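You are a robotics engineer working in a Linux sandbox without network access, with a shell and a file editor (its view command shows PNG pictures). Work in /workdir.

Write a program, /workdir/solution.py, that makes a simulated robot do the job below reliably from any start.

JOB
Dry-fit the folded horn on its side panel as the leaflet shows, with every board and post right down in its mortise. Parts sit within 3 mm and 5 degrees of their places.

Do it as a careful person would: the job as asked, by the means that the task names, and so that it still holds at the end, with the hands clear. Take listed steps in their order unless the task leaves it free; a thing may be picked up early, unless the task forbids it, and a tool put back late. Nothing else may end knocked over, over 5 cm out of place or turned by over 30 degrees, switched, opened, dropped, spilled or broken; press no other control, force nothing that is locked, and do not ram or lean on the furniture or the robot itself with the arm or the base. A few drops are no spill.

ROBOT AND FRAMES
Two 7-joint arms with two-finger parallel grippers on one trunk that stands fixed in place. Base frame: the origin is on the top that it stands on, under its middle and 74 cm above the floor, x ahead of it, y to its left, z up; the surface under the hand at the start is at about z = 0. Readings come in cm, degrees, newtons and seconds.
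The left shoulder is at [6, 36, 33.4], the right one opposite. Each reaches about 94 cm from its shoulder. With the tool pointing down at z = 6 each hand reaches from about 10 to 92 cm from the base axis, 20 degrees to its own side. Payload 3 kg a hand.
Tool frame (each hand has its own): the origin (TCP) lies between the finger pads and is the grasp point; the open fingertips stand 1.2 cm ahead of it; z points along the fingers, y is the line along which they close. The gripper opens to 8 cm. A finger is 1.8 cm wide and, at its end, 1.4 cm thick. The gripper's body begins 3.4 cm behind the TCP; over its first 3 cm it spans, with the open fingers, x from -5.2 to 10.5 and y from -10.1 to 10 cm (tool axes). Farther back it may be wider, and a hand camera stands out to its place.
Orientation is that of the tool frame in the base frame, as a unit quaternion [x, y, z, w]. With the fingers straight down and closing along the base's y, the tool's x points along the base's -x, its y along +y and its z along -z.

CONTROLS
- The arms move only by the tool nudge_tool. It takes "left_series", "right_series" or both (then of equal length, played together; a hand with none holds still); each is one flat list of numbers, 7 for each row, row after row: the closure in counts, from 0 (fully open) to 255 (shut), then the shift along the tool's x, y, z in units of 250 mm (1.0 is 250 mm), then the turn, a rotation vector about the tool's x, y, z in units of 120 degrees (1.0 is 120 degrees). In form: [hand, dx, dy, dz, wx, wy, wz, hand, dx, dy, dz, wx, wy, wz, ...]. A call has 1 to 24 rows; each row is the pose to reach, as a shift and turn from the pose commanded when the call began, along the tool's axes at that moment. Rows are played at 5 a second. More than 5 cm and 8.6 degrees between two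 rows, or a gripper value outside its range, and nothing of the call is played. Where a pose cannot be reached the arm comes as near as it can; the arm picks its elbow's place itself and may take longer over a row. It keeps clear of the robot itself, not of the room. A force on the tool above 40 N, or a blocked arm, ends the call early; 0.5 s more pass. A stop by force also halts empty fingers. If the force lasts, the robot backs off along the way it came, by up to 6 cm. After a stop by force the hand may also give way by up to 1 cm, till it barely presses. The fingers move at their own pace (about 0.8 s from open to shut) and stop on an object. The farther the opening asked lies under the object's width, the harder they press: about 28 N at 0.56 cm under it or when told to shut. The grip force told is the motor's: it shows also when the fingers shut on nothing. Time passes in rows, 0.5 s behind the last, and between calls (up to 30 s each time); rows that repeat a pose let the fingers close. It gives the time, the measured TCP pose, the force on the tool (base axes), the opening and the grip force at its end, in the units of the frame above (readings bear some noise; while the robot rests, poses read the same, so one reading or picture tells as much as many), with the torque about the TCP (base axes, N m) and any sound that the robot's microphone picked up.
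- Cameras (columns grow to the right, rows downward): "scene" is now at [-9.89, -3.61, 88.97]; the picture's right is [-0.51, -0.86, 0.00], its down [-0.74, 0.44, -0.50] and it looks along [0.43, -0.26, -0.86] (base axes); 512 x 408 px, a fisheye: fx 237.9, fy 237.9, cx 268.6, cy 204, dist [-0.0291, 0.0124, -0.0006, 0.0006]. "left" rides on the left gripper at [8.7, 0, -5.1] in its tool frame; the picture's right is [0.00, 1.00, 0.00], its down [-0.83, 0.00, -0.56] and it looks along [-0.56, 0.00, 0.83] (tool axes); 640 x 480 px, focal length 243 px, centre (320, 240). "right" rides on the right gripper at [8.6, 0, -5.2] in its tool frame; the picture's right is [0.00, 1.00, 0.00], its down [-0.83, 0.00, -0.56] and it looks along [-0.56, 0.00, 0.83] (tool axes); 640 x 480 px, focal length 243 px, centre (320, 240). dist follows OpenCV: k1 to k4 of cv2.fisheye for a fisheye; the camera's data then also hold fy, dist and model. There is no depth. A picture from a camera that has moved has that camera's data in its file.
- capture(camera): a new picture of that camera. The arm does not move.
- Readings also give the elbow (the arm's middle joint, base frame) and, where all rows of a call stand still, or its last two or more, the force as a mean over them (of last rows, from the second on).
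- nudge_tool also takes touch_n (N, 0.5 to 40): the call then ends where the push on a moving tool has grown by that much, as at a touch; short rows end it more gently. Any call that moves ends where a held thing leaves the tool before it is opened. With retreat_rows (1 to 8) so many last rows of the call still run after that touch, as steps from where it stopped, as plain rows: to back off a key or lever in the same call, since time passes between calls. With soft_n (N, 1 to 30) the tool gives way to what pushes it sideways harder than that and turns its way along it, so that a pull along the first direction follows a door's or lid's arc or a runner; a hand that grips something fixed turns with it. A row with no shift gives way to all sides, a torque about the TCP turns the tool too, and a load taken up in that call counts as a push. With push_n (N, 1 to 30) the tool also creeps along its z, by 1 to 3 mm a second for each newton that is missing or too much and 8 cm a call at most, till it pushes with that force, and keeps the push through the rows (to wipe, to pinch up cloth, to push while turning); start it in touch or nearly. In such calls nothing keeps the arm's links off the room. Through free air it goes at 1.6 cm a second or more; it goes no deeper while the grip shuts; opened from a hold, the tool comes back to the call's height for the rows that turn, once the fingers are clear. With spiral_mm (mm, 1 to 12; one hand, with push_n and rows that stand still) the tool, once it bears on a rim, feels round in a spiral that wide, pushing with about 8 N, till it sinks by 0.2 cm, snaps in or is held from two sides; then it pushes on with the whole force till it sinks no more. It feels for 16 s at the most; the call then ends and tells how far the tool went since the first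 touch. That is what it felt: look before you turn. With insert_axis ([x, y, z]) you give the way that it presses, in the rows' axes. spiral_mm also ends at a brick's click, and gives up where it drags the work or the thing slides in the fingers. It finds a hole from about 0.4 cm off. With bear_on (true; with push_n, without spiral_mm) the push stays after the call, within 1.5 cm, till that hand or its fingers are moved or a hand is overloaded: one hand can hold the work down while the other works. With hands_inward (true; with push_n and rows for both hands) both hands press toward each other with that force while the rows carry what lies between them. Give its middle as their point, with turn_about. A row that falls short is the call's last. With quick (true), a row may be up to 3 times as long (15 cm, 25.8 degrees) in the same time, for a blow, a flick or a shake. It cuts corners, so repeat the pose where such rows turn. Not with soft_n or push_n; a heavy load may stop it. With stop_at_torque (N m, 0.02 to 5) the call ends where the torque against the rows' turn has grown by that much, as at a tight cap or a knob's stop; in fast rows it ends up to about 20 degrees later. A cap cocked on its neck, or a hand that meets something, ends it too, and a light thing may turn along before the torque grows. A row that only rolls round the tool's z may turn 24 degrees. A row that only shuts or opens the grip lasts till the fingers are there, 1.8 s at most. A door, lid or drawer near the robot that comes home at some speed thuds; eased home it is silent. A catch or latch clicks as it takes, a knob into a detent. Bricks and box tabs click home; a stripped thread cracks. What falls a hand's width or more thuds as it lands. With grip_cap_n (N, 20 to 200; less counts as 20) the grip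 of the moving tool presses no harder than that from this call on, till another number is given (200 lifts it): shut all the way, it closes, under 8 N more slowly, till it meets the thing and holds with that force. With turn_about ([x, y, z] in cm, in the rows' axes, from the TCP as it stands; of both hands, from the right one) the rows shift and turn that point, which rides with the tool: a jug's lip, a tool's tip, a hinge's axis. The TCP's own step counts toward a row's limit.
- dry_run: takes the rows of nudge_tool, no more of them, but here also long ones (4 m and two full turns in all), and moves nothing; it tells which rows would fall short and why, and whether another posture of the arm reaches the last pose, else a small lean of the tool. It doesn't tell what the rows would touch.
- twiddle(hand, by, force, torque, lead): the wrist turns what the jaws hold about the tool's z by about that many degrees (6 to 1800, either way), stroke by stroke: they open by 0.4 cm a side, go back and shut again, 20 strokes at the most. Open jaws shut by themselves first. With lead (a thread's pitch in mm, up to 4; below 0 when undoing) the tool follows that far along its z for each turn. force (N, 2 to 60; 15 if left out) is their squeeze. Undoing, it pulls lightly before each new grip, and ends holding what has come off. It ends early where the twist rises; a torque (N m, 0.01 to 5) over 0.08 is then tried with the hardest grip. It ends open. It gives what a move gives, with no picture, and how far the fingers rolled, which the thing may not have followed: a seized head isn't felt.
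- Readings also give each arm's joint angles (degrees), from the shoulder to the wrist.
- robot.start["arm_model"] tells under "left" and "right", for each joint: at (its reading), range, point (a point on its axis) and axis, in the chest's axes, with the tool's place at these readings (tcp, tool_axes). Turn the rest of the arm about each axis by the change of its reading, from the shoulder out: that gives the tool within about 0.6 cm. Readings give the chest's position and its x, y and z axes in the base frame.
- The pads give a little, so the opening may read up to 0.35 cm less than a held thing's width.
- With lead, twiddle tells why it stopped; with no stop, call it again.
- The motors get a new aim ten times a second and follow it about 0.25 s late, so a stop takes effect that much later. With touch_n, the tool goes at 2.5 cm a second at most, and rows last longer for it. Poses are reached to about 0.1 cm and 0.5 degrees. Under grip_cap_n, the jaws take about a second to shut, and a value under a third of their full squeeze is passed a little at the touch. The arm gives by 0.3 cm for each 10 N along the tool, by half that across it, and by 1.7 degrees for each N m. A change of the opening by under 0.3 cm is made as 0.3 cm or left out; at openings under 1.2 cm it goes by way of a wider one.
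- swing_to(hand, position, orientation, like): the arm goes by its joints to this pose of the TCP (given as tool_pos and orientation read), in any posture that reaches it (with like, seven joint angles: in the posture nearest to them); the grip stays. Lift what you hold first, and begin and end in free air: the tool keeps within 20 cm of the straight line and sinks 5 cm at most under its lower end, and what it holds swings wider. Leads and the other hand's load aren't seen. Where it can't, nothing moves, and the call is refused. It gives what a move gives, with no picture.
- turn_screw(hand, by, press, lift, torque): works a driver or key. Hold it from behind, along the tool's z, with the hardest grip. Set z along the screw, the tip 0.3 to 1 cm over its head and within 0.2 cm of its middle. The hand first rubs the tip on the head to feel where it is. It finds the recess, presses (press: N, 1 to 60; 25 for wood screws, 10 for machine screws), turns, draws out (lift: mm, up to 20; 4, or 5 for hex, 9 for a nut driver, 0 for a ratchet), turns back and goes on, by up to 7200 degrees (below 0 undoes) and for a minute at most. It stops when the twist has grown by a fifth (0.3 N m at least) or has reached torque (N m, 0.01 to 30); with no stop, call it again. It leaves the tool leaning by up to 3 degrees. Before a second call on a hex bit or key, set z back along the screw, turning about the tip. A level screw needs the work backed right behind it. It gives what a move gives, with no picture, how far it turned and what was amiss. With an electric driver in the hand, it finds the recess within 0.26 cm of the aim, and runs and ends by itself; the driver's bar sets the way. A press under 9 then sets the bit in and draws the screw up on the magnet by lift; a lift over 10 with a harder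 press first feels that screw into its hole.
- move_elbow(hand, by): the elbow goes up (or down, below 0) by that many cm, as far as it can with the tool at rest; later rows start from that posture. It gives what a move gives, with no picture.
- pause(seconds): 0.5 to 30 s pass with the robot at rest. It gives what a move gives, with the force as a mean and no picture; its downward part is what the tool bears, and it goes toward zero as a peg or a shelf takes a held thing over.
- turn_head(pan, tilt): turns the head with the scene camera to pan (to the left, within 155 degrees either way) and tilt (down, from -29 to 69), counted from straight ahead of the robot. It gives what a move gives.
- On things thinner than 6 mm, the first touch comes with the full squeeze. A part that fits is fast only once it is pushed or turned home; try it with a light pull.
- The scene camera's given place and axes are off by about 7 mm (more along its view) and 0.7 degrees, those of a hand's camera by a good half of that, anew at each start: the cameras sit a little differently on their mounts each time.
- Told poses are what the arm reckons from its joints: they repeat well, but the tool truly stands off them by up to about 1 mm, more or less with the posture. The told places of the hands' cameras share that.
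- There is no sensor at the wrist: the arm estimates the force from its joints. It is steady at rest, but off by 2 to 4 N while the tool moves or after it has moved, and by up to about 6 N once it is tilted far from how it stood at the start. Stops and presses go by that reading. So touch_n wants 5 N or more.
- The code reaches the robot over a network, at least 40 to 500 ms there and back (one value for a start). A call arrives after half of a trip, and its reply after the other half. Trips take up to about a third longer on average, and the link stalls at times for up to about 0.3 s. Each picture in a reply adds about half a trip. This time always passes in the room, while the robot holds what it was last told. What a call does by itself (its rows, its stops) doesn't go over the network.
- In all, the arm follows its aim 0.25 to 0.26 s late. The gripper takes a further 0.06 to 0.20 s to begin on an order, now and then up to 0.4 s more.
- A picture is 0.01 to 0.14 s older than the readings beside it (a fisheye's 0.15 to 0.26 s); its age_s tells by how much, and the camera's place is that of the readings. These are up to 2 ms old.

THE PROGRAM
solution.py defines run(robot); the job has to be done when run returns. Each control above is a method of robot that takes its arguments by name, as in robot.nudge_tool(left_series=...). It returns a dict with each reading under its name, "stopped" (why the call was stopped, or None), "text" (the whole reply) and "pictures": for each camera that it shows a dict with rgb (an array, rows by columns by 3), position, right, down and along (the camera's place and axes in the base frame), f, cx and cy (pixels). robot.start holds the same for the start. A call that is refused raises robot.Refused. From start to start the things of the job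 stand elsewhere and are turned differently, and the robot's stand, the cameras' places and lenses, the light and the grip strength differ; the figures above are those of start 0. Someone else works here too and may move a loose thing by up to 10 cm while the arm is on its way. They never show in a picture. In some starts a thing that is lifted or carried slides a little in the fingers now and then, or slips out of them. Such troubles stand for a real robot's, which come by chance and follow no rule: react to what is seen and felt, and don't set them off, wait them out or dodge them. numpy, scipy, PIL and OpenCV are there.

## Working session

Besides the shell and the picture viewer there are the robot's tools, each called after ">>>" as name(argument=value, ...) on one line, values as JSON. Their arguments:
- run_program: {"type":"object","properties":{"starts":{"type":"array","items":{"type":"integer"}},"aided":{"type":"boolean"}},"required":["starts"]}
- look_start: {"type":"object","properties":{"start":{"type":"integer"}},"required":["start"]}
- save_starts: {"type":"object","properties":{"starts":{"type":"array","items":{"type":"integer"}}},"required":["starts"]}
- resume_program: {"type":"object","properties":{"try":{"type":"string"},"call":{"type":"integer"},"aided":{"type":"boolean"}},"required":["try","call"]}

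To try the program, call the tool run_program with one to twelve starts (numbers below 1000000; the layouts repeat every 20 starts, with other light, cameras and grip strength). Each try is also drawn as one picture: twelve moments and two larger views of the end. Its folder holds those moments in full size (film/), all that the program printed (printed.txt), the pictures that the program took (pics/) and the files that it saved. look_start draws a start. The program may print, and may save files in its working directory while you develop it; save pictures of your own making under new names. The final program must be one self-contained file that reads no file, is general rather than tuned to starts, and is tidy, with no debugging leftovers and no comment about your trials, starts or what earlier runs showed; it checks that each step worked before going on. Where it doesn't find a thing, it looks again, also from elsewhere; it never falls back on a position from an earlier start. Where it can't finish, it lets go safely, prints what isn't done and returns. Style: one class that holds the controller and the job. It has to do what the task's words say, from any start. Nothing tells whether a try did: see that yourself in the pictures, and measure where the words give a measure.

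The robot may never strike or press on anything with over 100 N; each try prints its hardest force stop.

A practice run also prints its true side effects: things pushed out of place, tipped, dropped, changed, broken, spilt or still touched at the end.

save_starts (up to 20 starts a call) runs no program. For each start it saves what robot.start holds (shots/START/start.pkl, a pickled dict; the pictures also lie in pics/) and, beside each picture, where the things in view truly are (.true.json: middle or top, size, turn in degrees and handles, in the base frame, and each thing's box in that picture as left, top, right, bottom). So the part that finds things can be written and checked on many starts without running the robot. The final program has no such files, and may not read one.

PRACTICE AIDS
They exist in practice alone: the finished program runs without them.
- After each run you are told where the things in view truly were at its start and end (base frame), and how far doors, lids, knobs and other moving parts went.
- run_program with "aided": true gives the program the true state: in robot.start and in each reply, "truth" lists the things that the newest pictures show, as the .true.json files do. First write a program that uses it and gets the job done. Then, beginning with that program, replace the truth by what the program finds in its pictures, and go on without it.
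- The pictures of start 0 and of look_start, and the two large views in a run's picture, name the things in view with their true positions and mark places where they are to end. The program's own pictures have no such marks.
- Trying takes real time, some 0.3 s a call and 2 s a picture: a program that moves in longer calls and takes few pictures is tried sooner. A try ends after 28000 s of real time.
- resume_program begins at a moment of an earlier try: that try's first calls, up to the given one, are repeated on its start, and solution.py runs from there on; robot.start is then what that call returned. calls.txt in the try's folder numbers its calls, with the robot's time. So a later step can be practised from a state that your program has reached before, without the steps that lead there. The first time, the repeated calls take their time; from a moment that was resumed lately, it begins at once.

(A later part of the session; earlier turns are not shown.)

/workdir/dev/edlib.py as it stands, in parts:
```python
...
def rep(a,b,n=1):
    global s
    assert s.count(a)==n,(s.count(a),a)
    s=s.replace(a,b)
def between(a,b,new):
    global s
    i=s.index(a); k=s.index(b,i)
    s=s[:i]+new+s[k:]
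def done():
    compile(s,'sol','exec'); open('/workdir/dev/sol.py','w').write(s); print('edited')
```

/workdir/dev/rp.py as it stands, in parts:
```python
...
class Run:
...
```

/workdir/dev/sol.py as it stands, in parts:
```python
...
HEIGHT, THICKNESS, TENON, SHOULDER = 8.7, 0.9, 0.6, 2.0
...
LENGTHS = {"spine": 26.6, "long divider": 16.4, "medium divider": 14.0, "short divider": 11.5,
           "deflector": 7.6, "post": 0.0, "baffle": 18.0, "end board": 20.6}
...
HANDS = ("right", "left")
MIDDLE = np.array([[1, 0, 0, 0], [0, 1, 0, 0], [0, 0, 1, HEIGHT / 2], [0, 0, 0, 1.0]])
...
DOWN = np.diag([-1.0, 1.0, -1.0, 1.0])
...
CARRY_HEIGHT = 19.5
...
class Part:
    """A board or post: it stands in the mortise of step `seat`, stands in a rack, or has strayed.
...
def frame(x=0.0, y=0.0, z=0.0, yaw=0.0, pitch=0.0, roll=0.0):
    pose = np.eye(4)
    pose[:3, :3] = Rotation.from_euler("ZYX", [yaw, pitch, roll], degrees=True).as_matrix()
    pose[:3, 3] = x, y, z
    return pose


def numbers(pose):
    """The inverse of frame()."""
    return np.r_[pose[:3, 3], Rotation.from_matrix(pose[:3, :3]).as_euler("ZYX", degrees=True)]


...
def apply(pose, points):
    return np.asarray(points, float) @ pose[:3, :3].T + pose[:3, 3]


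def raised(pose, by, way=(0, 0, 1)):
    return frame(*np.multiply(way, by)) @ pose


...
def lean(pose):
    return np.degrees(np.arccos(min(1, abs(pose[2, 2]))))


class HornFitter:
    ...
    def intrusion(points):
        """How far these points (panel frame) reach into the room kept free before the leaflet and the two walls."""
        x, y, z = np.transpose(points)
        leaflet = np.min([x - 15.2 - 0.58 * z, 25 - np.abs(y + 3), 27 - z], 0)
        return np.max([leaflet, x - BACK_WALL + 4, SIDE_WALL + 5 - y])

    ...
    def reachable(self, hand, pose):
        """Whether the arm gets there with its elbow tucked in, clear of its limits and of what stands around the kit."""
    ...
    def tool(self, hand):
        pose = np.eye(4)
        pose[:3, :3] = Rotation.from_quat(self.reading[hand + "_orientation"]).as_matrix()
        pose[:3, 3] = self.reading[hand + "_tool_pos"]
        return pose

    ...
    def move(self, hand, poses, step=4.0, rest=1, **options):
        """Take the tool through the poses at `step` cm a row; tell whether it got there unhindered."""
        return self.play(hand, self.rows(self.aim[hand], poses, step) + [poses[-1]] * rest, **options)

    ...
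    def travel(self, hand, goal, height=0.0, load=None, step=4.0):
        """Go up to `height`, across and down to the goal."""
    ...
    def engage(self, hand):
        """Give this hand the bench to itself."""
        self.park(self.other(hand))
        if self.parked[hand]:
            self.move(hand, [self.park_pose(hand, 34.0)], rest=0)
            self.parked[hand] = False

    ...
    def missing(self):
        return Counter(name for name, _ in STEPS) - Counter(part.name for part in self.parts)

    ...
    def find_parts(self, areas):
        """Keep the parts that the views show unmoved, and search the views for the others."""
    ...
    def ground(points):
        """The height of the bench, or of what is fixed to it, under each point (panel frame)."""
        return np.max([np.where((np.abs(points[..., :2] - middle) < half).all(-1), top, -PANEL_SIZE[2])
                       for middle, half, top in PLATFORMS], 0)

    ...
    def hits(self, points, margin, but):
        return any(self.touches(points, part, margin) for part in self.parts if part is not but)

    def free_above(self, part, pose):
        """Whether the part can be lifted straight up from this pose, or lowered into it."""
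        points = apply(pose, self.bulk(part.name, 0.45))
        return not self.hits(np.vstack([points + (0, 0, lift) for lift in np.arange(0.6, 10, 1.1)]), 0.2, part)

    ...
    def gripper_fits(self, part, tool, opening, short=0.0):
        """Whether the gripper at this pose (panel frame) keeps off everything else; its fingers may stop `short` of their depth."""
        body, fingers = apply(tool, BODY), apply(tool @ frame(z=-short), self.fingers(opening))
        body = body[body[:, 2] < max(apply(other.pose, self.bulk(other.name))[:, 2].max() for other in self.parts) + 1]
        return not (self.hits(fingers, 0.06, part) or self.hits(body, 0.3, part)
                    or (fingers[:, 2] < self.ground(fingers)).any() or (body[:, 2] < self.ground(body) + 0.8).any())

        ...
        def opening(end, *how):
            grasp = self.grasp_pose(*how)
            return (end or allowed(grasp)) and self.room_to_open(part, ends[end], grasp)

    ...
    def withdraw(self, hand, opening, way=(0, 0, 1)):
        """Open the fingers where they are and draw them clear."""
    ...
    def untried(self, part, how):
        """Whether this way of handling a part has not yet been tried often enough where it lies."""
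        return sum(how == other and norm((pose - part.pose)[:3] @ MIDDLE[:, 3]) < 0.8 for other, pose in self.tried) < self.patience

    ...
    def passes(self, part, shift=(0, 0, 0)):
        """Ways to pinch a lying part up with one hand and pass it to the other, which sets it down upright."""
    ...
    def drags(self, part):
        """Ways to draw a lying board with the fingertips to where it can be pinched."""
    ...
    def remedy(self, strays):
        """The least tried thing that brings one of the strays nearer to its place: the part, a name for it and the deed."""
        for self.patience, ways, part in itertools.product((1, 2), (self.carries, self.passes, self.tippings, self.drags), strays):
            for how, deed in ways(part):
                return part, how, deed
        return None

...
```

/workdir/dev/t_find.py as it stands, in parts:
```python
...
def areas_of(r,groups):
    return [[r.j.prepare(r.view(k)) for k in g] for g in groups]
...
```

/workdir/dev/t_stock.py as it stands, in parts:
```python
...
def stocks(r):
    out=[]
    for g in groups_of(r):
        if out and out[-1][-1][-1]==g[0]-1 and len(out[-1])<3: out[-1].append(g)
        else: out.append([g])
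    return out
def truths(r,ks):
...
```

```bash
cd /workdir/dev; sed -n 1270,1660p sol.py
```

```text
            self.move(hand, [raised(aim @ inv(load.pose), TENON + 0.3)], step=0.3, rest=2)
            lag = 0.7 * numbers(inv(aim) @ self.tool(hand) @ load.pose)
            tool = aim @ frame(-lag[0], -lag[1], 0, -lag[3]) @ inv(load.pose)
            self.move(hand, [raised(tool, TENON + 0.15)])
            self.move(hand, [raised(tool, -0.45)], step=0.15, rest=3, touch_n=22)
            pitch = self.check_load()
            height = (inv(seat) @ self.tool(hand) @ load.pose)[2, 3]
            self.note("insert", way * along, across, numbers(inv(seat) @ self.tool(hand) @ load.pose), self.reading[hand + "_wrist_force"])
            if height < (0.4 if in_rack else 0.22):
                return height
            if (along, across) == TRIALS[0] and pitch < 0:
                way = -1
            self.move(hand, [raised(self.tool(hand), TENON + 0.5)], step=0.3)
            self.check_load()
            if abs(load.swing) > 5 and not in_rack and not load.part.stray:
                break
        return None

    def withdraw(self, hand, opening, way=(0, 0, 1)):
        """Open the fingers where they are and draw them clear."""
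        self.move(hand, [self.tool(hand)])
        self.grip(hand, opening)
        if self.load and self.load.hand == hand:
            self.load = None
        self.move(hand, [raised(self.aim[hand], 4.5, way)], step=0.6, rest=0)
        self.move(hand, [aloft(raised(self.aim[hand], 3, way))], rest=0)

    def put(self, plan):
        """Set the held part into the plan's slot or mortise and see that it stands; one that won't go in is put back."""
        part, hand = self.load.part, plan.hand
        self.note("plan", part.name, hand, plan.how)
        height = self.insert(self.bring(plan.seat))
        if height is None and (part.stray or self.insert(self.bring(part.pose)) is None):
            self.move(hand, [raised(self.aim[hand], -2 * TENON)], step=0.15, touch_n=10)
        self.withdraw(hand, plan.openings[1 if height is not None or part.stray else 0])
        if height is None:
            raise Astray
        in_rack = self.in_rack(plan.seat)
        part.pose, part.stray = raised(plan.seat, min(height, 0.0) * in_rack), False
        part.seat = None if in_rack else self.open_steps()[0]
        if np.abs(numbers(inv(part.pose) @ self.inspect(part, hand, plan.turn))[:3]).max() > 0.45:
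            raise Astray

    # ---------------------------------------------------------------- strays

    def untried(self, part, how):
        """Whether this way of handling a part has not yet been tried often enough where it lies."""
        return sum(how == other and norm((pose - part.pose)[:3] @ MIDDLE[:, 3]) < 0.8 for other, pose in self.tried) < self.patience

    def targets(self, part):
        """Where a stray part can go: its mortise if its turn has come, or a rack."""
        step = self.open_steps()[0]
        return [self.seat_pose(step)] * (STEPS[step][0] == part.name) + self.slots_for(part.name)

    def carry(self, part, plan):
        self.take(part, plan)
        self.put(plan)

    def carries(self, part):
        """Ways to carry off a stray part that can be gripped by its top as it stands."""
        if lean(part.pose) < 50 and (part.name == "post" or part.pose[2, 1] < 0.08):
            for target in self.targets(part):
                for plan in itertools.islice(self.plans(part, part.pose, target), 12):
                    how = "take", plan.hand, plan.turn, round(plan.grasp[0, 3] / 2)
                    if self.untried(part, how):
                        yield how, functools.partial(self.carry, part, plan)

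    def pinches(self, part, pose):
        """Ways to pinch a part that lies at this pose by its edges, and to hold it up for the other hand."""
        name, spots = part.name, []
        tips = 0.1 - self.girth(name) / 2
        if name == "post":
            spots = [(frame(0, 0, 1.9, roll) @ frame(y=tips, roll=-90) @ frame(z=0.9 * np.sin(np.radians(abs(roll))), yaw=90), 2 * POST_RADIUS, 180)
                     for roll in (0, 20, -20)]
        else:
            spots = [(frame(end * (LENGTHS[name] / 2 - 0.85), tips, HEIGHT / 2, roll=-90), HEIGHT - 2 * TENON, turn)
                     for end in (1, -1) for turn in (0, 180)]
            if LENGTHS[name] < FULL_OPENING:
                spots.append((frame(0, tips, 1.9, roll=-90) @ frame(yaw=90), LENGTHS[name], 180))
        if not self.free_above(part, pose):
            return
        hands = sorted(HANDS, key=lambda hand: self.polar(hand, (self.panel[hand] @ pose)[:3, 3])[0])
        for flip, tilt, (spot, width, turn) in itertools.product((0, 180), (0, 12, -12, 24, -24), spots):
            lying, opening = turned(pose, 0, 0, 0, 0, flip), min(FULL_OPENING, width + 1.0)
            grasp = spot @ frame(pitch=tilt) @ frame(z=1.2 + 0.9 * np.tan(np.radians(abs(tilt))), yaw=turn) @ DOWN
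            for hand in hands if self.gripper_fits(part, lying @ grasp, opening, 0.35) else ():
                tool = self.panel[hand] @ lying @ grasp
                for x, y in itertools.product((16, 11, 21), (10, 0)) if self.reachable(hand, tool) and self.reachable(hand, aloft(tool)) else ():
                    air = frame(self.panel[hand][0, 3] + x, y, HAND_OVER_HEIGHT, 180 * (hand == "right"), 0, 45) @ inv(MIDDLE)
                    if self.reachable(hand, air @ grasp) and self.can_carry(hand, tool, air @ grasp, apply(inv(grasp), self.corners(name))):
                        yield SimpleNamespace(hand=hand, lying=lying, grasp=grasp, width=width, opening=opening,
                                              air=inv(self.panel[hand]) @ air, end=part.opening * (-1 if flip else 1))

    def handover(self, part, pose, pinch, hold):
        """A way for the other hand to take a part that is held up at this pose by this grasp, and to set it down; or None."""
        hand, giver = self.other(pinch.hand), KDTree(apply(hold, np.vstack([BODY, self.fingers(pinch.width)])))

        def apart(grasp):
            taker = apply(grasp, np.vstack([BODY[::3], self.fingers(self.girth(part.name) + 2)]))
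            return giver.query(taker, distance_upper_bound=1.9)[0].min() > 1.9

        def allowed(grasp):
            return apart(grasp) and self.reachable(hand, self.panel[hand] @ pose @ raised(grasp, 10))

        turns, offsets = self.grips(part.name)
        if not any(apart(self.grasp_pose(turn, offset, 0, GRIP_DEPTHS[-1])) for turn in turns for offset in (offsets[0], offsets[-1])):
            return None
        plans = (next(self.plans(part, pose, target, [hand], allowed), None) for target in self.targets(part))
        return next(filter(None, plans), None)

    def passes(self, part, shift=(0, 0, 0)):
        """Ways to pinch a lying part up with one hand and pass it to the other, which sets it down upright."""
        pose = frame(*shift) @ part.pose
        for pinch in self.pinches(part, pose) if lean(pose) > 50 else ():
            how = "pinch", pinch.hand, *np.round((pinch.lying @ pinch.grasp)[:2, 3] / 3), *np.round((pinch.lying @ pinch.grasp)[:2, 0])
            known, part.opening = part.opening, pinch.end
            feasible = self.untried(part, how) and self.handover(part, pinch.air, pinch, pinch.grasp)
            part.opening = known
            if feasible:
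                yield how, functools.partial(self.pass_on, part, pinch)

    def pass_on(self, part, pinch):
        """Pinch a part up, take it with the other hand and set it down; if that hand can't take it, it is laid down again."""
        self.pinch_up(part, pinch)
        plan = self.handover(part, part.pose, pinch, inv(self.load.pose))
        plan = plan and self.sight_pinched(plan) and self.handover(part, part.pose, pinch, inv(self.load.pose))
        if not (plan and self.take_over(part, pinch, plan)):
            self.park(self.other(pinch.hand))
            self.lay_down(part, pinch)
            raise Astray
        self.put(plan)

    def pinch_up(self, part, pinch):
        hand = pinch.hand
        self.note("pinch", part.name, hand, numbers(pinch.lying @ pinch.grasp @ DOWN))
        self.engage(hand)
        self.opening[hand], part.pose, part.opening = FULL_OPENING, pinch.lying, pinch.end
        x, y, z = (part.pose @ pinch.grasp)[:3, 3]
        yaw = numbers(part.pose @ pinch.grasp @ DOWN)[3]
        poses = [self.viewpoint(hand, *apply(frame(x, y, yaw=yaw), (0, aside, 0))[:2], max(z + 10, 13), yaw, 10) for aside in (4, -4, 0)]
        views = [self.look(hand) for pose in poses if pose is not None and self.travel(hand, pose)]
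        spread = (0.3, 0.01, 0.3, 0, 0, 1) if part.name == "post" else (0.3, 0.3, 0.3, 1.5, 1.5, 2)
        pose, share = self.locate(part, views, spread) if views else (part.pose, 0)
        self.note("near", numbers(inv(part.pose) @ pose), share)
        if share < 0.45:
            raise Astray
        part.pose = pinch.lying = pose
        tool, up = self.panel[hand] @ pose @ pinch.grasp, (self.panel[hand] @ pose)[:3, 1]
        self.opening[hand] = pinch.opening
        above = raised(tool, self.girth(part.name) + 0.7, up)
        self.travel(hand, at_height(above, self.aim[hand][2, 3]))
        if self.move(hand, [above], step=0.5, rest=2, touch_n=10):
            tool = frame(*0.7 * (self.aim[hand] - self.tool(hand))[:3, 3]) @ tool
            self.move(hand, [raised(tool, self.girth(part.name) + 0.3, up)])
            self.move(hand, [raised(tool, -0.35, up)], step=0.2, rest=2, touch_n=8)
        short = (self.tool(hand) - tool)[:3, 3] @ up
        if short < 0.45:
            self.move(hand, [self.tool(hand)])
            self.grip(hand, 0.0)
        self.note("pinched", short, self.width(hand))
        if short >= 0.45 or not self.holds(hand, pinch.width):
            self.withdraw(hand, pinch.opening)
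            raise Astray
        along = (inv(self.tool(hand)) @ self.panel[hand] @ pose @ pinch.grasp)[0, 3]
        held = frame(along, 0, max(short, 0)) @ inv(pinch.grasp)
        self.load = SimpleNamespace(part=part, hand=hand, pose=held)
        self.move(hand, [raised(self.aim[hand], 8)], step=0.6)
        if self.holds(hand, pinch.width):
            self.swing_over(self.panel[hand] @ pinch.air @ inv(held))
        part.pose = self.held_pose()
        if not self.holds(hand, pinch.width):
            self.load = None
            raise Astray

    def swing_over(self, goal):
        """Carry the pinched part high enough for its far end to sag."""
        load = self.load
        self.travel(load.hand, goal, CARRY_HEIGHT + LENGTHS[load.part.name] / 2, apply(load.pose, self.corners(load.part.name)), 3.0)

    def sight_pinched(self, plan):
        """Bring the other hand over the pinched part and see how far it sags about the pads; tell whether it was seen."""
        load, hand = self.load, plan.hand
        name, giver = load.part.name, self.held_pose() @ inv(load.pose)
        self.opening[hand], self.parked[hand] = self.girth(name) + 2, False
        self.travel(hand, self.panel[hand] @ load.part.pose @ raised(plan.grasp, 10))
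        view, steps = self.look(hand), int(LENGTHS[name] ** 2 / 45)

        def shifted(p):
            return frame(*p[:3], 0, p[3]) @ load.pose

        fits = [self.fit([view], lambda p: [inv(giver @ shifted(p)) @ view.eye], functools.partial(self.part_edges, name),
                         (0.15, 0.15, 0.15, 1 + steps), (8, 5, 3, 2), np.array([0, 0, 0, 3.0 * step]), 1.2) for step in range(-steps, steps + 1)]
        change, share = max(fits, key=lambda fit: fit[1] - 0.002 * abs(fit[0][3]))
        self.note("in air", change, share)
        load.pose = shifted(change)
        load.part.pose = self.held_pose()
        return share > 0.3

    def take_over(self, part, pinch, plan):
        """Grip the part that the other hand holds up, and take that hand away; tell whether that worked."""
        hand, giver = plan.hand, pinch.hand
        plan.openings[0] = self.opening[hand]
        if not (self.travel(hand, self.panel[hand] @ part.pose @ raised(plan.grasp, 10)) and self.close_in(part, plan)):
            return False
        self.withdraw(giver, pinch.opening, -self.tool(giver)[:3, 2])
        self.move(giver, [raised(self.aim[giver], 12, (0, np.sign(self.arms[giver].shoulder[1]), 0))])
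        self.park(giver)
        self.take_up(part, plan)
        return True

    def lay_down(self, part, pinch):
        hand = pinch.hand
        tool = self.panel[hand] @ pinch.lying @ pinch.grasp
        self.swing_over(raised(tool, 8 + LENGTHS[part.name] / 2))
        self.move(hand, [raised(tool, 1.5)], step=0.5, touch_n=10)
        self.move(hand, [tool], step=0.2, touch_n=8)
        self.withdraw(hand, pinch.opening)

    def tippings(self, part):
        """Ways to straddle the top of a leaning board and tip it up about its foot."""
        x, y, z, yaw, pitch, roll = numbers(part.pose)
        if part.name == "post" or not 4.5 < roll < 50:
            return
        opening = (THICKNESS + 1.2 * np.sin(np.radians(roll))) / np.cos(np.radians(roll)) + 0.9
        upright, reach = frame(x, y, z - THICKNESS / 2 * np.sin(np.radians(roll)), yaw, pitch), LENGTHS[part.name] / 2 - 0.5
        for offset, turn in itertools.product(sorted(np.linspace(-reach, reach, 15), key=abs), (0, 180)):
            grasp, how = self.grasp_pose(turn, offset, 0, TENON * (abs(offset) > reach - 1.5)), ("tip", round(abs(offset) / 3))
            point = grasp[:3, 3] - (0, 0, 0.5)
            tools = [frame(*apply(frame(x, y, z, yaw, pitch, roll * share), point) - apply(upright, point)) @ upright @ grasp
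                     for share in (1, 0.67, 0.33)] + [upright @ grasp]
            if self.untried(part, how) and all(self.gripper_fits(part, tool, opening) for tool in tools):
                for hand in sorted(HANDS, key=self.parked.get):
                    if all(self.reachable(hand, self.panel[hand] @ tool) for tool in (tools[0], tools[-1], raised(tools[0], 10))):
                        yield how, functools.partial(self.tip_up, hand, [self.panel[hand] @ tool for tool in tools], opening)

    def tip_up(self, hand, tools, opening):
        self.engage(hand)
        self.opening[hand] = opening
        if (self.travel(hand, raised(tools[0], 3), CARRY_HEIGHT) and self.move(hand, tools[:1], step=0.4, touch_n=10)
                and self.move(hand, tools[1:] + [raised(tools[-1], -0.5)], step=0.25, rest=3, touch_n=12)):
            self.grip(hand, 0.0)
            self.move(hand, [raised(tools[-1], -0.75)], step=0.1, rest=2, touch_n=8)
        self.withdraw(hand, opening)

    def drags(self, part):
        """Ways to draw a lying board with the fingertips to where it can be pinched."""
        if part.name == "post" or lean(part.pose) < 50 or not self.free_above(part, part.pose):
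            return
        points = apply(part.pose, self.bulk(part.name, 0.45))
        rim = points[np.isin(self.bulk(part.name, 0.45)[:, 2], (0.45, HEIGHT - 0.45))]
        for distance, bearing in itertools.product((2, 4, 6, 8, 11, 14, 18), range(0, 360, 45)):
            way = frame(yaw=bearing)[:3, 0]
            steps = [way * step for step in range(1, distance + 1)]
            if (not self.untried(part, ("drag", bearing))
                    or any(self.hits(points + step + (0, 0, 0.5), 0.1, part) or self.intrusion(points + step) > 1
                           or (self.ground(rim + step) > np.maximum(rim[:, 2] + 0.3, self.ground(rim))).any() for step in steps)
                    or not all(next(self.passes(part, way * (distance + miss)), None) for miss in (0.4, -0.6))):
                continue
            for (x, z), tilt, turn in itertools.product(((0, 0), (0, 2), (0, -2), (2.5, 0), (-2.5, 0), (0, 3.2), (0, -3.2)), (0, 15), range(0, 360, 45)):
                tip = apply(part.pose, (x, THICKNESS / 2, HEIGHT / 2 + z))
                tools = [frame(*tip + step, turn, tilt) @ frame(z=1.5) @ DOWN for step in (0, steps[len(steps) // 2], steps[-1])]
                for hand in sorted(HANDS, key=self.parked.get) if all(self.gripper_fits(part, tool, 0.0) for tool in tools) else ():
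                    if all(self.reachable(hand, self.panel[hand] @ tool) for tool in tools + [raised(tools[0], 15)]):
                        yield ("drag", bearing), functools.partial(self.drag, hand, self.panel[hand] @ tools[0], self.panel[hand][:3, :3] @ steps[-1])

    def drag(self, hand, start, shift):
        self.engage(hand)
        self.opening[hand] = 0.0
        if self.travel(hand, raised(start, 9), CARRY_HEIGHT) and self.move(hand, [raised(start, 1.0)], step=0.5, rest=2, touch_n=10):
            self.move(hand, [raised(start, -1.5)], step=0.15, touch_n=7)
            self.move(hand, [frame(*shift) @ self.aim[hand]], step=max(0.3, norm(shift) / 22), push_n=10)
            self.aim[hand] = self.tool(hand)
        self.withdraw(hand, 0.0)

    def remedy(self, strays):
        """The least tried thing that brings one of the strays nearer to its place: the part, a name for it and the deed."""
        for self.patience, ways, part in itertools.product((1, 2), (self.carries, self.passes, self.tippings, self.drags), strays):
            for how, deed in ways(part):
                return part, how, deed
        return None

    def make_room(self, strays):
        """Move standing parts to slots elsewhere, if they keep the hands from a stray: those in the racks, then the last fitted."""
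        around = KDTree(np.vstack([apply(stray.pose, self.corners(stray.name))[:, :2] for stray in strays]))

        def distance(pose, name):
            return around.query(apply(pose, self.corners(name))[:, :2])[0].min()

        racked = [part for part in self.parts if part.seat is None and not part.stray and distance(part.pose, part.name) < 9]
        standing = (sorted(racked, key=lambda part: distance(part.pose, part.name))
                    + sorted((part for part in self.parts if part.seat is not None), key=lambda part: -part.seat))
        places, moves, helps = [(part.pose, part.seat) for part in standing], [], False
        for part in standing:
            slots = [slot for slot in sorted(self.slots_for(part.name), key=lambda slot: -min(distance(slot, part.name), 9))
                     if part.seat is not None or distance(slot, part.name) > distance(part.pose, part.name) + 3]
            plan = next((plan for slot in slots for plan in self.plans(part, part.pose, slot)), None)
            if plan:
                moves.append((part, plan))
                part.pose, part.seat = plan.seat, None
                helps = bool(self.remedy(strays))
            if helps or part.seat is not None:
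                break
        for part, place in zip(standing, places):
            part.pose, part.seat = place
        for part, plan in moves if helps else ():
            self.note("MAKE ROOM", part.name)
            self.carry(part, plan)
        return helps

    # ---------------------------------------------------------------- the job

    def do_step(self):
        """Take the next step's part from its rack to its mortise, if there is a way."""
        step = self.open_steps()[0]
        for part in self.parts:
            if part.name == STEPS[step][0] == "baffle" and not part.stray:
                self.face_baffle(part)
        part, plans = self.itinerary(step) or (None, [])
        for plan in plans:
            self.carry(part, plan)
        return bool(plans)

    def tidy(self):
        """Do one thing that brings a stray part nearer to its place, if there is one."""
        strays = sorted((part for part in self.parts if part.stray), key=lambda part: (part.doubtful, -(part.pose @ MIDDLE)[2, 3]))
        remedy = self.remedy(strays)
        if not remedy:
            return bool(strays) and self.make_room(strays)
        part, how, deed = remedy
        self.note("REMEDY", part.name, how)
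        self.tried.append((how, part.pose))
        deed()
        return True

    def assemble(self):
        """Go through the steps, and take stock after each mishap and at the end."""
        further_looks = [(STATIONS[1], 0.0), (STATIONS[0], -8.0), (STATIONS[0], 8.0), (STATIONS[1], 0.0)]
        self.take_stock(STATIONS[0])
        for _ in range(MOST_MOVES):
            if not self.open_steps():
                return
            try:
                if not self.tidy():
                    if not (self.missing() and further_looks) and self.do_step():
                        if self.open_steps():
                            continue
                    elif further_looks:
                        self.take_stock(*further_looks.pop(0))
                        continue
                    else:
                        break
            except Astray:
                self.note("ASTRAY")
                for hand in HANDS:
                    if not self.parked[hand]:
                        self.move(hand, [aloft(self.aim[hand])], step=1.0, touch_n=12)
            self.take_stock(STATIONS[0])
        raise Unfinished("no way was found to go on" + "".join(f", the {name} is not in sight" for name in self.missing()))

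    def let_go(self):
        """Set down whatever is still held, and take both hands away."""
        if self.load:
            hand = self.load.hand
            self.move(hand, [at_height(self.aim[hand], 2.0)], step=0.5, touch_n=8)
            self.withdraw(hand, min(FULL_OPENING, self.width(hand) + 2 * FINGER_GAPS[-1]))
        for hand in HANDS:
            self.park(hand)

    def run(self):
        try:
            rough = self.find_panel()
            for hand in sorted(HANDS, key=self.parked.get):
                self.calibrate(hand, rough)
            self.assemble()
            print("All boards and posts are down in their mortises.")
        except (Unfinished, self.robot.Refused) as trouble:
            print(f"Stopped: {trouble}. Not fitted: {', '.join(STEPS[step][0] for step in self.open_steps())}.")
        self.let_go()


def run(robot):
    HornFitter(robot).run()
```

```bash
cd /workdir/dev; cat t_room.py; echo ------; cat t_stock.py; echo ------; cat t_g.py; echo -----; cat edlib.py; echo ----; cat build.sh; echo ----; cat clean.py; echo; cat res.py; cat xa.py; ls /workdir/runs | tail -30
```

```text
"""t_room.py RUN K : what tidy would do in the state logged at picture K"""
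import sys,time
from rp import *
r=Run(sys.argv[1]); j=r.j; k=int(sys.argv[2])
j.parts=[Part(**p) for p in (parts_of(r.log[k]) if k>0 else r.d['parts'])]; j.slots=[Part(n,p) for n,p in r.log[k]['slots']]
def carry(part,plan): print('  carry',part.name,plan.hand,numbers(plan.seat).round(1)); part.pose,part.seat=plan.seat,None
j.carry=carry; strays=[p for p in j.parts if p.stray]; print([(p.name,numbers(p.pose@MIDDLE).round(1)) for p in strays])
t=time.time(); rem=j.remedy(strays); print(rem and rem[1],round(time.time()-t))
if not rem:
    print(j.make_room(strays),round(time.time()-t)); rem=j.remedy(strays); print(rem and rem[1])
------
"""t_stock.py [-l] RUN... : redo every take_stock after the first offline (or, -l, judge the logged outcome) and list what is wrong"""
import sys,time
from t_find import *
def stocks(r):
    out=[]
    for g in groups_of(r):
        if out and out[-1][-1][-1]==g[0]-1 and len(out[-1])<3: out[-1].append(g)
        else: out.append([g])
    return out
def truths(r,ks):
    out=[]
    for k in ks:
        for t in r.log[k]['truth']:
            n=TRUE.get(t['name'],t['name'])
            if n in LENGTHS:
                c=apply(inv(r.j.panel[r.log[k]['hand']]),t['centre'])
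                if not any(o[0]==n and norm(o[1]-c)<0.8 for o in out): out.append((n,c,t['tilt']))
    return out
def judge(parts,T,shares):
    out=[]; left=list(T)
    for p in parts:
        c=(p.pose@MIDDLE)[:3,3]; near=[t for t in left if t[0]==p.name and norm(t[1]-c)<0.7]
        if near: left=[t for t in left if t is not near[0]]
        else: out.append(f"PHANTOM {p.name} {numbers(p.pose@MIDDLE).round(1)} {shares.get((p.name,*c.round(0)),'')}")
    return out+[f"missed {t[0]} {t[1].round(1)} tilt {t[2]}" for t in left]
logged='-l' in sys.argv
for run in [a for a in sys.argv[1:] if a!='-l']:
    run,_,only=run.partition(':')
    r=Run(run); r.verbose=False; j=r.j
    for G in stocks(r)[1:]:
        ks=sum(G,[]); t=time.time(); lines=[]
        if only and str(ks[-1]) not in only.split(','): continue
        if logged:
            if ks[-1]+1>=len(r.log): parts=[Part(**p) for p in r.d['parts']]
            else: parts=[Part(**p) for p in parts_of(r.log[ks[-1]+1])]
        else:
            A=areas_of(r,G); j.note=lambda *a: lines.append(a); j.slots=[Part(n,p) for n,p in r.log[ks[0]]['slots']]
            j.find_parts([a for a in A if len(a)>1]); parts=j.parts
        shares={(a[1],*a[2][:3].round(0)):round(a[3],2) for a in lines if a[0]=='found'}
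        bad=judge(parts,truths(r,ks),shares)
        if bad: print(run,ks[-1],'; '.join(bad).replace('  ',' '),flush=True)
------
import sys
run,last,name=sys.argv[1],int(sys.argv[2]),sys.argv[3]; sys.argv=sys.argv[:1]
exec(open('t_stock.py').read().split("logged=")[0])
r=Run(run); r.verbose=False; j=r.j
G=[g for g in stocks(r) if g[-1][-1]==last][0]; A=areas_of(r,G); T=[t for t in truths(r,sum(G,[])) if name in t[0]]; print(T)
loc=j.locate
def locate(p,v,s,*a):
    pose,share=loc(p,v,s,*a)
    if name in p.name and min(norm(t[1]-(p.pose@MIDDLE)[:3,3]) for t in T)<4: print(numbers(p.pose@MIDDLE).round(1),'->',numbers(pose@MIDDLE).round(1),round(share,2))
    return pose,share
j.locate=locate; j.slots=[Part(n,p) for n,p in r.log[G[0][0]]['slots']]
j.find_parts(A); print(j.missing())
-----
s=open('/workdir/dev/sol.py').read()
def rep(a,b,n=1):
    global s
    assert s.count(a)==n,(s.count(a),a)
    s=s.replace(a,b)
def between(a,b,new):
    global s
    i=s.index(a); k=s.index(b,i)
    s=s[:i]+new+s[k:]
def done():
    compile(s,'sol','exec'); open('/workdir/dev/sol.py','w').write(s); print('edited')
----
cd /workdir; python3 - "$1" <<'PY'
import sys
s=open('dev/sol.py').read()
s=s[:s.index('\n\ndef run(robot):')]
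open('solution.py','w').write(s+open('dev/wrap.py').read().replace('DROPS = {}','DROPS = '+(sys.argv[1] or '{}')))
PY
python3 -c "import solution; print('built', solution.DROPS)"
----
import re, subprocess, sys
s = open('/workdir/dev/sol.py').read()
s = s.replace('''    def note(self, *items):
        pass

''', '')
s = re.sub(r'^ *self\.note\(.*\)\n', '', s, flags=re.M)
s = s.replace(''' for way in ways],
                                      how=(ways[0][1], flip, *ways[0][2:], depth))''', ' for way in ways])')
assert 'note(' not in s and 'plan.how' not in s and 'how=(' not in s
open('/workdir/solution.py', 'w').write(s)
print(subprocess.run([sys.executable, '-c', 'import solution; print("clean built")'], cwd='/workdir', capture_output=True, text=True))

"""res.py RUN K SCRIPT : solution.py that resumes RUN at its picture K and runs SCRIPT's go(job)."""
import sys,pickle,base64,numpy as np
from old import parts_of,slots_of
run,k,script=sys.argv[1],int(sys.argv[2]),sys.argv[3]
d=pickle.load(open(f'/workdir/runs/{run}/log.pkl','rb')); e=d['log'][k-1]
calls=[l.split() for l in open(f'/workdir/runs/{run}/calls.txt')]
caps=[int(c[0]) for c in calls if c[-1]=='capture']
call=caps[len(caps)-len(d['log'])+k-1]
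st=dict(start={k:v for k,v in d['start'].items() if k!='truth'},mount=d['mount'],panel=d['panel'],parts=parts_of(e),hand=e['hand'],aim=e['aim'],width=e['width'],
        slots=e['slots'] if 'step' not in e else slots_of(d))
s=open('sol.py').read(); s=s[:s.index('\n\ndef run(robot):')]
s+=open('wrap.py').read()
s+=f"\n\nimport base64\nSTATE=pickle.loads(base64.b64decode({base64.b64encode(pickle.dumps(st))!r}))\n"+open(script).read()
open('/workdir/solution.py','w').write(s); print('call',call)
def go(job):
    try:
        job.assemble(); print("DONE")
    except (Unfinished, job.robot.Refused) as trouble:
        print("Stopped", trouble)
    job.let_go()
022_start59
023_start54
024_start54
025_start54
026_start54
027_start54
028_start100
028_start101
028_start102
028_start103
028_start104
028_start105
028_start106
028_start107
028_start108
028_start109
029_start60
029_start61
029_start62
029_start63
029_start64
029_start71
030_start65
030_start66
030_start67
030_start68
030_start69
030_start70
030_start72
030_start73
```

```bash
cd /workdir/dev; cat ev.sh raw.sh; ls; for r in 030_start65 030_start72 030_start66; do echo == $r; grep -n "REMEDY\|found\|MAKE" ../runs/$r/notes.txt | tail -25 | cut -c1-150; done
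```

```text
# ev.sh RUN [FROM] [TO] [width]: main events
awk -v a=${2:-0} -v b=${3:-9999} '{match($0,/#[0-9]+/); k=substr($0,RSTART+1,RLENGTH-1)+0; if (k>=a && k<=b) print}' /workdir/runs/$1/notes.txt | grep "REMEDY\|ASTRAY\|plan \|pinch\|near\|in air\|STOP\|MAKE\|found\|INJECT \|SLID" | grep -v "STOP.*\(insert\|pinch_up\).*as much as was asked" | sed 's/np.float64//g; s/stopped in row/row/; s/the force on the tool changed by as much as was asked.*/touch/; s/; the commanded.*//; s/, approached as far.*//; s/ (hand on some.*//; s/^\[[0-9]*s /[/' | tr -s ' ' | cut -c1-${4:-110} | uniq -c | sed 's/^ *1 //; s/^ *//'
awk -v a=$2 -v b=$3 '{match($0,/#[0-9]+/); k=substr($0,RSTART+1,RLENGTH-1)+0; if (k>=a && k<=b) print}' /workdir/runs/$1/notes.txt | grep -v "carry\| check \|STOP.*as much as was asked" | sed 's/^\[[0-9]*s /[/' | tr -s ' ' | cut -c1-${4:-120}
ba0.py
ba1.npy
ba1.py
build.sh
clean.py
det.py
ed1.py
edlib.py
ev.sh
exp1.py
exp2.py
exp3.py
exp4.py
exp5.py
final_v6.py
flt.py
ik0.py
last.sh
lib0.py
mv.py
n.sh
old.py
plan0.py
raw.sh
res.py
rp.py
sol.py
sol_v1.py
sol_v2.py
sol_v3.py
sol_v4.py
sol_v5a.py
sol_v5b.py
sol_v6.py
stats.py
t_air.py
t_cal.py
t_col.py
t_dbg.py
t_dbg2.py
t_dbg3.py
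t_drift.py
t_f3.py
t_face.py
t_find.py
t_find2.py
t_g.py
t_hand.py
t_hand2.py
t_ho.py
t_hover.py
t_panel.py
t_plan.py
t_post.py
t_prof.py
t_pv.py
t_room.py
t_stock.py
t_surv.py
t_surv0.py
t_sw.py
t_wall.py
u.py
v1.py
wall.py
wrap.py
wrap_aided.py
x1.py
x2.py
xa.py
xl.py
xs.py
== 030_start65
3:[86s #22] found short divider [ -5.02 -22.62   3.5   -0.02   0.03   0.06] 0.95
4:[86s #22] found spine [-0.02 33.33  3.58 -0.    0.16  0.15] 0.89
5:[86s #22] found end board [ -0.03  29.76   3.6  179.99  -0.09  -0.28] 0.89
6:[86s #22] found medium divider [ -0.02 -26.24   3.5    0.04  -0.    -0.13] 0.89
7:[86s #22] found deflector [-5.   22.56  3.59  0.1  -0.3  -0.04] 0.88
8:[86s #22] found post [  6.98 -22.64   3.51  26.62  -0.19  -0.12] 0.85
9:[86s #22] found long divider [-0.04 26.13  3.59 -0.02  0.13 -0.19] 0.84
10:[86s #22] found post [  6.96  22.55   3.56 -34.32  -0.33   0.09] 0.83
11:[86s #22] found end board [ -0.02 -33.47   3.48  -0.02  -0.06  -0.5 ] 0.93
12:[86s #22] found baffle [ -0.02 -29.85   3.5    0.01  -0.1   -0.4 ] 0.91
121:[407s #75] found post [ 0.33 12.13  1.03 41.73 89.92  0.79] 0.84
122:[407s #75] REMEDY post ('pinch', 'left', (1.0), (5.0), (1.0), (1.0))
149:[531s #95] found spine [13.52 -0.01  1.66 89.85  0.09 70.85] 0.93
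150:[531s #95] MAKE ROOM post
163:[584s #101] MAKE ROOM deflector
176:[618s #107] MAKE ROOM short divider
189:[649s #113] MAKE ROOM medium divider
202:[681s #119] MAKE ROOM long divider
225:[742s #136] found spine [13.34 -0.02  1.65 89.94 -0.03 72.37] 0.93
226:[742s #136] REMEDY spine ('drag', 180)
241:[799s #147] found spine [ 12.45   0.03   0.07 -89.93  -0.08  75.37] 0.91
252:[837s #159] found spine [  12.35   -0.03    0.12  -89.75    0.37 -104.95] 0.86
263:[880s #170] found spine [ 12.48   0.08   0.59 -91.52  -3.09 -99.47] 0.77
274:[920s #181] found spine [ 12.35  -0.01   0.11 -89.82   0.41  75.15] 0.86
286:[964s #193] found spine [  12.41    0.03    0.09  -89.86    0.12 -104.61] 0.81
== 030_start72
11:[97s #22] found baffle [  0.12 -29.81   3.49   0.06  -0.3   -0.38] 0.91
13:[97s #22] found end board [  0.14 -33.41   3.48   0.07  -0.23  -0.31] 0.87
81:[338s #59] found spine [ 13.56  -0.05   1.19 -90.     0.13 101.57] 0.88
82:[338s #59] found medium divider [   2.17    3.06    3.79 -174.94    0.06   13.26] 0.82
83:[338s #59] found deflector [  3.24  -3.     1.16   8.23  10.26 -89.91] 0.95
84:[338s #59] found short divider [-3.2  -8.09  0.38  3.5   0.06 89.92] 0.8
85:[338s #59] REMEDY deflector ('pinch', 'right', (1.0), (-2.0), (0.0), (-1.0))
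116:[483s #79] found short divider [  -3.17   -8.13    0.5  -176.4     0.2    89.82] 0.97
117:[483s #79] found spine [13.54 -0.09  1.25 89.8   0.19 78.39] 0.9
118:[483s #79] found medium divider [  2.17   2.95   3.78   5.09  -0.29 -10.93] 0.82
119:[483s #79] REMEDY short divider ('pinch', 'left', (-3.0), (-3.0), (-1.0), (-0.0))
146:[633s #99] found spine [13.52 -0.06  1.24 89.97 -0.08 78.4 ] 0.89
147:[633s #99] found medium divider [  2.17   2.94   3.84   5.04  -0.04 -11.12] 0.85
148:[633s #99] REMEDY medium divider ('tip', 2)
159:[698s #110] found spine [13.58 -0.1   1.24 89.66  0.39 78.51] 0.89
160:[698s #110] found medium divider [ 2.27  2.02  3.76  4.76 -0.24 -0.01] 0.83
161:[698s #110] MAKE ROOM medium divider
174:[747s #116] MAKE ROOM long divider
197:[822s #133] found spine [13.5  -0.04  1.18 89.74  0.19 79.49] 0.96
198:[822s #133] REMEDY spine ('drag', 180)
210:[885s #144] found spine [  12.45   -0.13    0.08  -89.92   -0.12 -104.36] 0.85
221:[931s #156] found spine [ 12.48  -0.08   0.07 -89.95   0.06  75.32] 0.91
232:[977s #167] found spine [ 12.5   -0.19   0.14  90.    -0.03 104.47] 0.89
243:[1020s #178] found spine [  12.47   -0.08    0.04  -89.91    0.09 -104.57] 0.85
254:[1064s #190] found spine [ 12.47  -0.14   0.1   90.     0.03 104.78] 0.91
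== 030_start66
3:[108s #22] found end board [   0.07   29.77    3.53 -179.96    0.09    0.15] 0.89
4:[108s #22] found short divider [ -4.96 -22.6    3.54  -0.09  -0.3   -0.35] 0.89
5:[108s #22] found medium divider [  0.01 -26.2    3.54  -0.03   0.03  -0.24] 0.87
6:[108s #22] found post [  7.01 -22.59   3.51  23.1   -0.12  -0.05] 0.86
7:[108s #22] found spine [ 0.07 33.38  3.52  0.01 -0.2   0.13] 0.82
8:[108s #22] found long divider [ 0.08 26.15  3.55  0.01 -0.14 -0.44] 0.82
9:[108s #22] found deflector [-4.93 22.55  3.56 -0.01  0.21 -0.68] 0.81
10:[108s #22] found post [  7.1   22.55   3.53 -33.06  -0.51  -0.09] 0.79
11:[108s #22] found end board [  0.03 -33.41   3.5   -0.08  -0.07  -0.4 ] 0.91
12:[108s #22] found baffle [  0.02 -29.8    3.53  -0.09  -0.01  -0.52] 0.86
140:[666s #89] found end board [ -0.11 -17.96   0.31 179.68   0.02  87.39] 0.97
163:[808s #107] found end board [ -0.07 -17.99   0.32  -0.33  -0.12  91.81] 0.96
174:[880s #118] found end board [ -0.12 -18.02   0.35  -0.35   0.1   92.46] 0.95
185:[950s #129] found end board [ -0.08 -17.97   0.38  -0.29  -0.07  92.08] 0.96
196:[1024s #141] found end board [ -0.12 -18.01   0.32  -0.29  -0.06 -87.58] 0.98
```

```bash
cd /workdir/dev; cp sol.py sol_v7a.py; cat > e.py <<'EOF'
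from edlib import *
between('''    def drags(self, part):''','''    def remedy(self, strays):''','''    def drags(self, part):
        """Ways to draw a lying board with the fingertips to where it can be pinched."""
        if part.name == "post" or lean(part.pose) < 50 or not self.free_above(part, part.pose):
            return
        middle, bulk = part.pose @ MIDDLE, self.bulk(part.name, 0.45)
        points, yaw = apply(part.pose, bulk), numbers(middle)[3]
        rim = points[np.isin(bulk[:, 2], (0.45, HEIGHT - 0.45))]

        def flat(shift):
            height = self.ground(points + shift).max() + THICKNESS / 2
            return frame(*(middle[:3, 3] + shift)[:2], height, yaw, 0, 90) @ inv(MIDDLE)

        for distance, bearing in itertools.product((2, 4, 6, 8, 11, 14, 18), range(0, 360, 45)):
            way = frame(yaw=bearing)[:3, 0]
            steps, lead = [way * step for step in range(1, distance + 1)], rim[(rim - middle[:3, 3]) @ way > 0]
            if (self.untried(part, ("drag", bearing))
                    and not any(self.hits(points + step + (0, 0, 0.5), 0.1, part) or self.intrusion(points + step) > max(1, self.intrusion(points))
                                or (self.ground(lead + step) > np.maximum(lead[:, 2] + 0.3, self.ground(lead))).any() for step in steps)
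                    and all(next(self.passes(part, flat(way * (distance + miss))), None) for miss in (0.4, -0.6))):
                yield from ((("drag", bearing), deed) for deed in self.presses(part, steps[-1]))

    def presses(self, part, shift):
        """Ways to set the fingertips on a lying board for this shift: on its highest spot, else near its middle."""
        middle, reach = part.pose @ MIDDLE, LENGTHS[part.name] / 2 - SHOULDER
        spots = [(x, THICKNESS / 2, z) for x in np.linspace(-reach, reach, 5) for z in (0, 2, -2, 3.2, -3.2)]
        tips = apply(middle, sorted(spots, key=lambda spot: norm(spot) - 6 * spot[2] * middle[2, 2]))
        for tip, tilt, turn in itertools.product(tips, (0, 15), range(0, 360, 45)):
            tools = [frame(*tip + shift * share, turn, tilt) @ frame(z=1.5) @ DOWN for share in (0, 0.5, 1)]
            tools[1:] = [raised(tool, max(0, self.ground(tool[:3, 3]) + THICKNESS - tip[2])) for tool in tools[1:]]
            for hand in sorted(HANDS, key=self.parked.get) if all(self.gripper_fits(part, raised(tool, 0), 0.0) for tool in tools) else ():
                if all(self.reachable(hand, self.panel[hand] @ tool) for tool in tools + [raised(tools[0], 15)]):
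                    yield functools.partial(self.drag, hand, self.panel[hand] @ tools[0], self.panel[hand][:3, :3] @ shift)

    def drag(self, hand, start, shift):
        self.engage(hand)
        self.opening[hand] = 0.0
        if self.travel(hand, raised(start, 9), CARRY_HEIGHT) and self.move(hand, [raised(start, 1.0)], step=0.5, rest=2, touch_n=10):
            self.move(hand, [raised(start, -2.5)], step=0.17, touch_n=7)
            legs = int(np.ceil(norm(shift) / 5))
            for _ in range(legs):
                arrived = self.move(hand, [frame(*shift / legs) @ self.aim[hand]], step=0.25, push_n=8)
                self.aim[hand] = self.tool(hand)
                if not arrived:
                    break
        self.withdraw(hand, 0.0)

''')
rep('''    def passes(self, part, shift=(0, 0, 0)):
        """Ways to pinch a lying part up with one hand and pass it to the other, which sets it down upright."""
        pose = frame(*shift) @ part.pose
''','''    def passes(self, part, pose=None):
        """Ways to pinch a lying part up with one hand and pass it to the other, which sets it down upright."""
        pose = part.pose if pose is None else pose
''')
done()
EOF
python3 e.py; for r in 65 72 66; do (timeout 550 python3 t_room.py 030_start$r -1 > /tmp/room$r.txt 2>&1 &) ; done; sleep 120; tail -n 12 /tmp/room6[56].txt /tmp/room72.txt; nproc
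```

```text
edited
==> /tmp/room65.txt <==
[('spine', array([ 12.4,   0. ,   0.1,  90.1,  -0.1, 104.6]))]
('drag', 180) 3

==> /tmp/room66.txt <==
[('end board', array([ -0.1, -18. ,   0.3, 179.7,   0.1,  87.6]))]
('drag', 270) 10

==> /tmp/room72.txt <==
[('spine', array([ 12.5,  -0.1,   0.1,  90. ,   0. , 104.8]))]
('drag', 180) 3
2
```

```bash
cd /workdir/dev; cat > e.py <<'EOF'
from edlib import *
rep('''                yield from ((("drag", bearing), deed) for deed in self.presses(part, steps[-1]))
''','''                for hand, tool in self.presses(part, (part.pose, flat(steps[-1] / 2), flat(steps[-1]))):
                    yield ("drag", bearing), functools.partial(self.drag, hand, tool, self.panel[hand][:3, :3] @ steps[-1])
''')
between('''    def presses(self, part, shift):''','''    def drag(self, hand, start, shift):''','''    def presses(self, part, poses):
        """Hands and poses whose fingertips can follow a lying board through these poses: on its high side, else near its middle."""
        reach = LENGTHS[part.name] / 2 - SHOULDER
        spots = [(x, THICKNESS / 2, z) for x in np.linspace(-reach, reach, 5) for z in (0, 2, -2, 3.2, -3.2)]
        spots.sort(key=lambda spot: norm(spot) - 6 * spot[2] * part.pose[2, 2])
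        for spot, tilt, turn in itertools.product(spots, (0, 15), range(0, 360, 45)):
            tools = [frame(*apply(pose @ MIDDLE, spot), turn, tilt) @ frame(z=1.5) @ DOWN for pose in poses]
            for hand in sorted(HANDS, key=self.parked.get) if all(self.gripper_fits(part, tool, 0.0) for tool in tools) else ():
                if all(self.reachable(hand, self.panel[hand] @ tool) for tool in tools + [raised(tools[0], 15)]):
                    yield hand, self.panel[hand] @ tools[0]

''')
done()
EOF
python3 e.py; cat >> t_room.py <<'EOF'
if rem: print([a if isinstance(a,str) else (numbers(inv(j.panel[rem[2].args[0]])@a@DOWN) if a.shape==(4,4) else a).round(1) for a in rem[2].args] if rem[1][0]=='drag' else '')
EOF
for r in 65 72 66; do timeout 550 python3 t_room.py 030_start$r -1; done;  python3 t_room.py 030_start65 96; python3 t_room.py 030_start66 90
```

```text
edited
[('spine', array([ 12.4,   0. ,   0.1,  90.1,  -0.1, 104.6]))]
('drag', 180) 2
['right', array([ 9.4,  0. ,  2.8, -0. ,  0. ,  0. ]), array([-6., -0.,  0.])]
[('spine', array([ 12.5,  -0.1,   0.1,  90. ,   0. , 104.8]))]
('drag', 180) 2
['right', array([ 9.5, -0.1,  2.9,  0. ,  0. ,  0. ]), array([-6.,  0.,  0.])]
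[('end board', array([ -0.1, -18. ,   0.3, 179.7,   0.1,  87.6]))]
('drag', 270) 9
['right', array([  4.3, -19.8,   2.1,  45. ,  15. ,   0. ]), array([-0., -8.,  0.])]
[('spine', array([13.5, -0. ,  1.7, 89.9,  0.1, 70.8]))]
None 7
MAKE ROOM post
  carry post left [ 6.9 22.6 -0.9  0.   0.   0. ]
MAKE ROOM deflector
  carry deflector right [  -5.    22.6   -0.9 -179.9    0.     0. ]
MAKE ROOM short divider
  carry short divider left [ -5.  -22.6  -0.9  -0.    0.    0. ]
MAKE ROOM medium divider
  carry medium divider left [  -0.   -26.2   -0.9 -180.     0.     0. ]
MAKE ROOM long divider
  carry long divider left [ -0.   26.1  -0.9 180.    0.    0. ]
True 21
('drag', 180)
['right', array([13.4, -0. ,  3.6, -0. ,  0. ,  0. ]), array([-8., -0.,  0.])]
[('end board', array([ -0.1, -18. ,   0.3, 179.7,   0. ,  87.4]))]
('drag', 270) 5
['right', array([  4.3, -19.7,   2.1,  45. ,  15. ,   0. ]), array([-0., -8.,  0.])]
```

```bash
cd /workdir/dev; cat > t_g.py <<'EOF'
import sys
RUN,last,name=sys.argv[1],int(sys.argv[2]),sys.argv[3]; sys.argv=sys.argv[:1]
exec(open('t_stock.py').read().split("logged=")[0])
r=Run(RUN); r.verbose=False; j=r.j
G=[g for g in stocks(r) if g[-1][-1]==last][0]; A=areas_of(r,G); T=[t for t in truths(r,sum(G,[])) if name in t[0]]; print(T)
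loc=j.locate
def locate(p,v,s,*a):
    pose,share=loc(p,v,s,*a)
    if name in p.name and min(norm(t[1]-(p.pose@MIDDLE)[:3,3]) for t in T)<4: print(numbers(p.pose@MIDDLE).round(1),'->',numbers(pose@MIDDLE).round(1),round(share,2))
    return pose,share
j.locate=locate; j.slots=[Part(n,p) for n,p in r.log[G[0][0]]['slots']]
j.find_parts(A); print(j.missing())
EOF
cat t_find.py | head -40; python3 t_g.py 030_start65 75 spine; python3 t_stock.py -l 030_start65 029_start60 029_start61 029_start62 029_start63 029_start64 029_start71 030_start66 030_start67 030_start68 030_start69 030_start70 030_start72 030_start73 | cut -c1-220
```

```text
import sys,time
from rp import *
TRUE = {"spine board": "spine", "deflector board": "deflector", "baffle board": "baffle", "beech brace post": "post"}
def areas_of(r,groups):
    return [[r.j.prepare(r.view(k)) for k in g] for g in groups]
def report(r,ks):
    j=r.j; truth={}
    for k in ks:
        h=r.log[k]['hand']
        for t in r.log[k]['truth']:
            n=TRUE.get(t['name'],t['name'])
            if n in LENGTHS: truth[(n,tuple(np.round(np.array(t['centre'])/2)))]=(n,apply(inv(j.panel[h]),t['centre']),t['yaw'],t['tilt'])
    out=[]
    for p in j.parts:
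        c=(p.pose@MIDDLE)[:3,3]; near=[t for t in truth.values() if t[0]==p.name]
        if not near: out.append(p.name[:3]+':?'); continue
        t=min(near,key=lambda t:norm(t[1]-c)); e=norm(t[1]-c)
        if e>0.3 or p.stray: out.append(f"{p.name[:3]}:{'S' if p.stray else ''} err {(c-t[1]).round(2)} lean {lean(p.pose):.0f}/{t[3]}")
    return out
def groups_of(r):
    out=[]
    for k in range(1,len(r.log)):
        if r.log[k]['by'].startswith('look_a'):
            if out and out[-1][-1]==k-1 and r.log[k-1]['hand']==r.log[k]['hand'] and len(out[-1])<4: out[-1].append(k)
            else: out.append([k])
    return out
if __name__=='__main__':
  for run in sys.argv[1:]:
    r=Run(run); r.verbose=len(sys.argv)==2; G=groups_of(r)[:2]
    t=time.time(); A=areas_of(r,G); r.j.parts=[]; r.j.find_parts(A)
    print(run,G,dict(r.j.missing()),report(r,sum(G,[])),round(time.time()-t,1),flush=True)
[('spine', array([10.725, -0.14 ,  4.023]), 12)]
[ 9.8  0.   3.7 90.   0.   0. ] -> [10.2  0.2  3.4 89.3  2.   1.8] 0.2
[10.2  0.2  3.4 89.3  2.   1.8] -> [10.5 -0.1  2.7 90.9  1.7  7.3] 0.24
Counter()
030_start65 75 missed spine [10.7 -0.1 4. ] tilt 12
030_start65 137 missed spine [12.4 -0. -0. ] tilt 105
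029_start62 41 PHANTOM end board [18.3 2.8 3.6 89.9 -0.4 25.7] ; missed end board [ -0.1 -33.5  3.6] tilt 0
029_start71 35 missed post [12.3 25.3 0.6] tilt 92
030_start69 92 missed short divider [-3.3 -3.6 4. ] tilt 0
```

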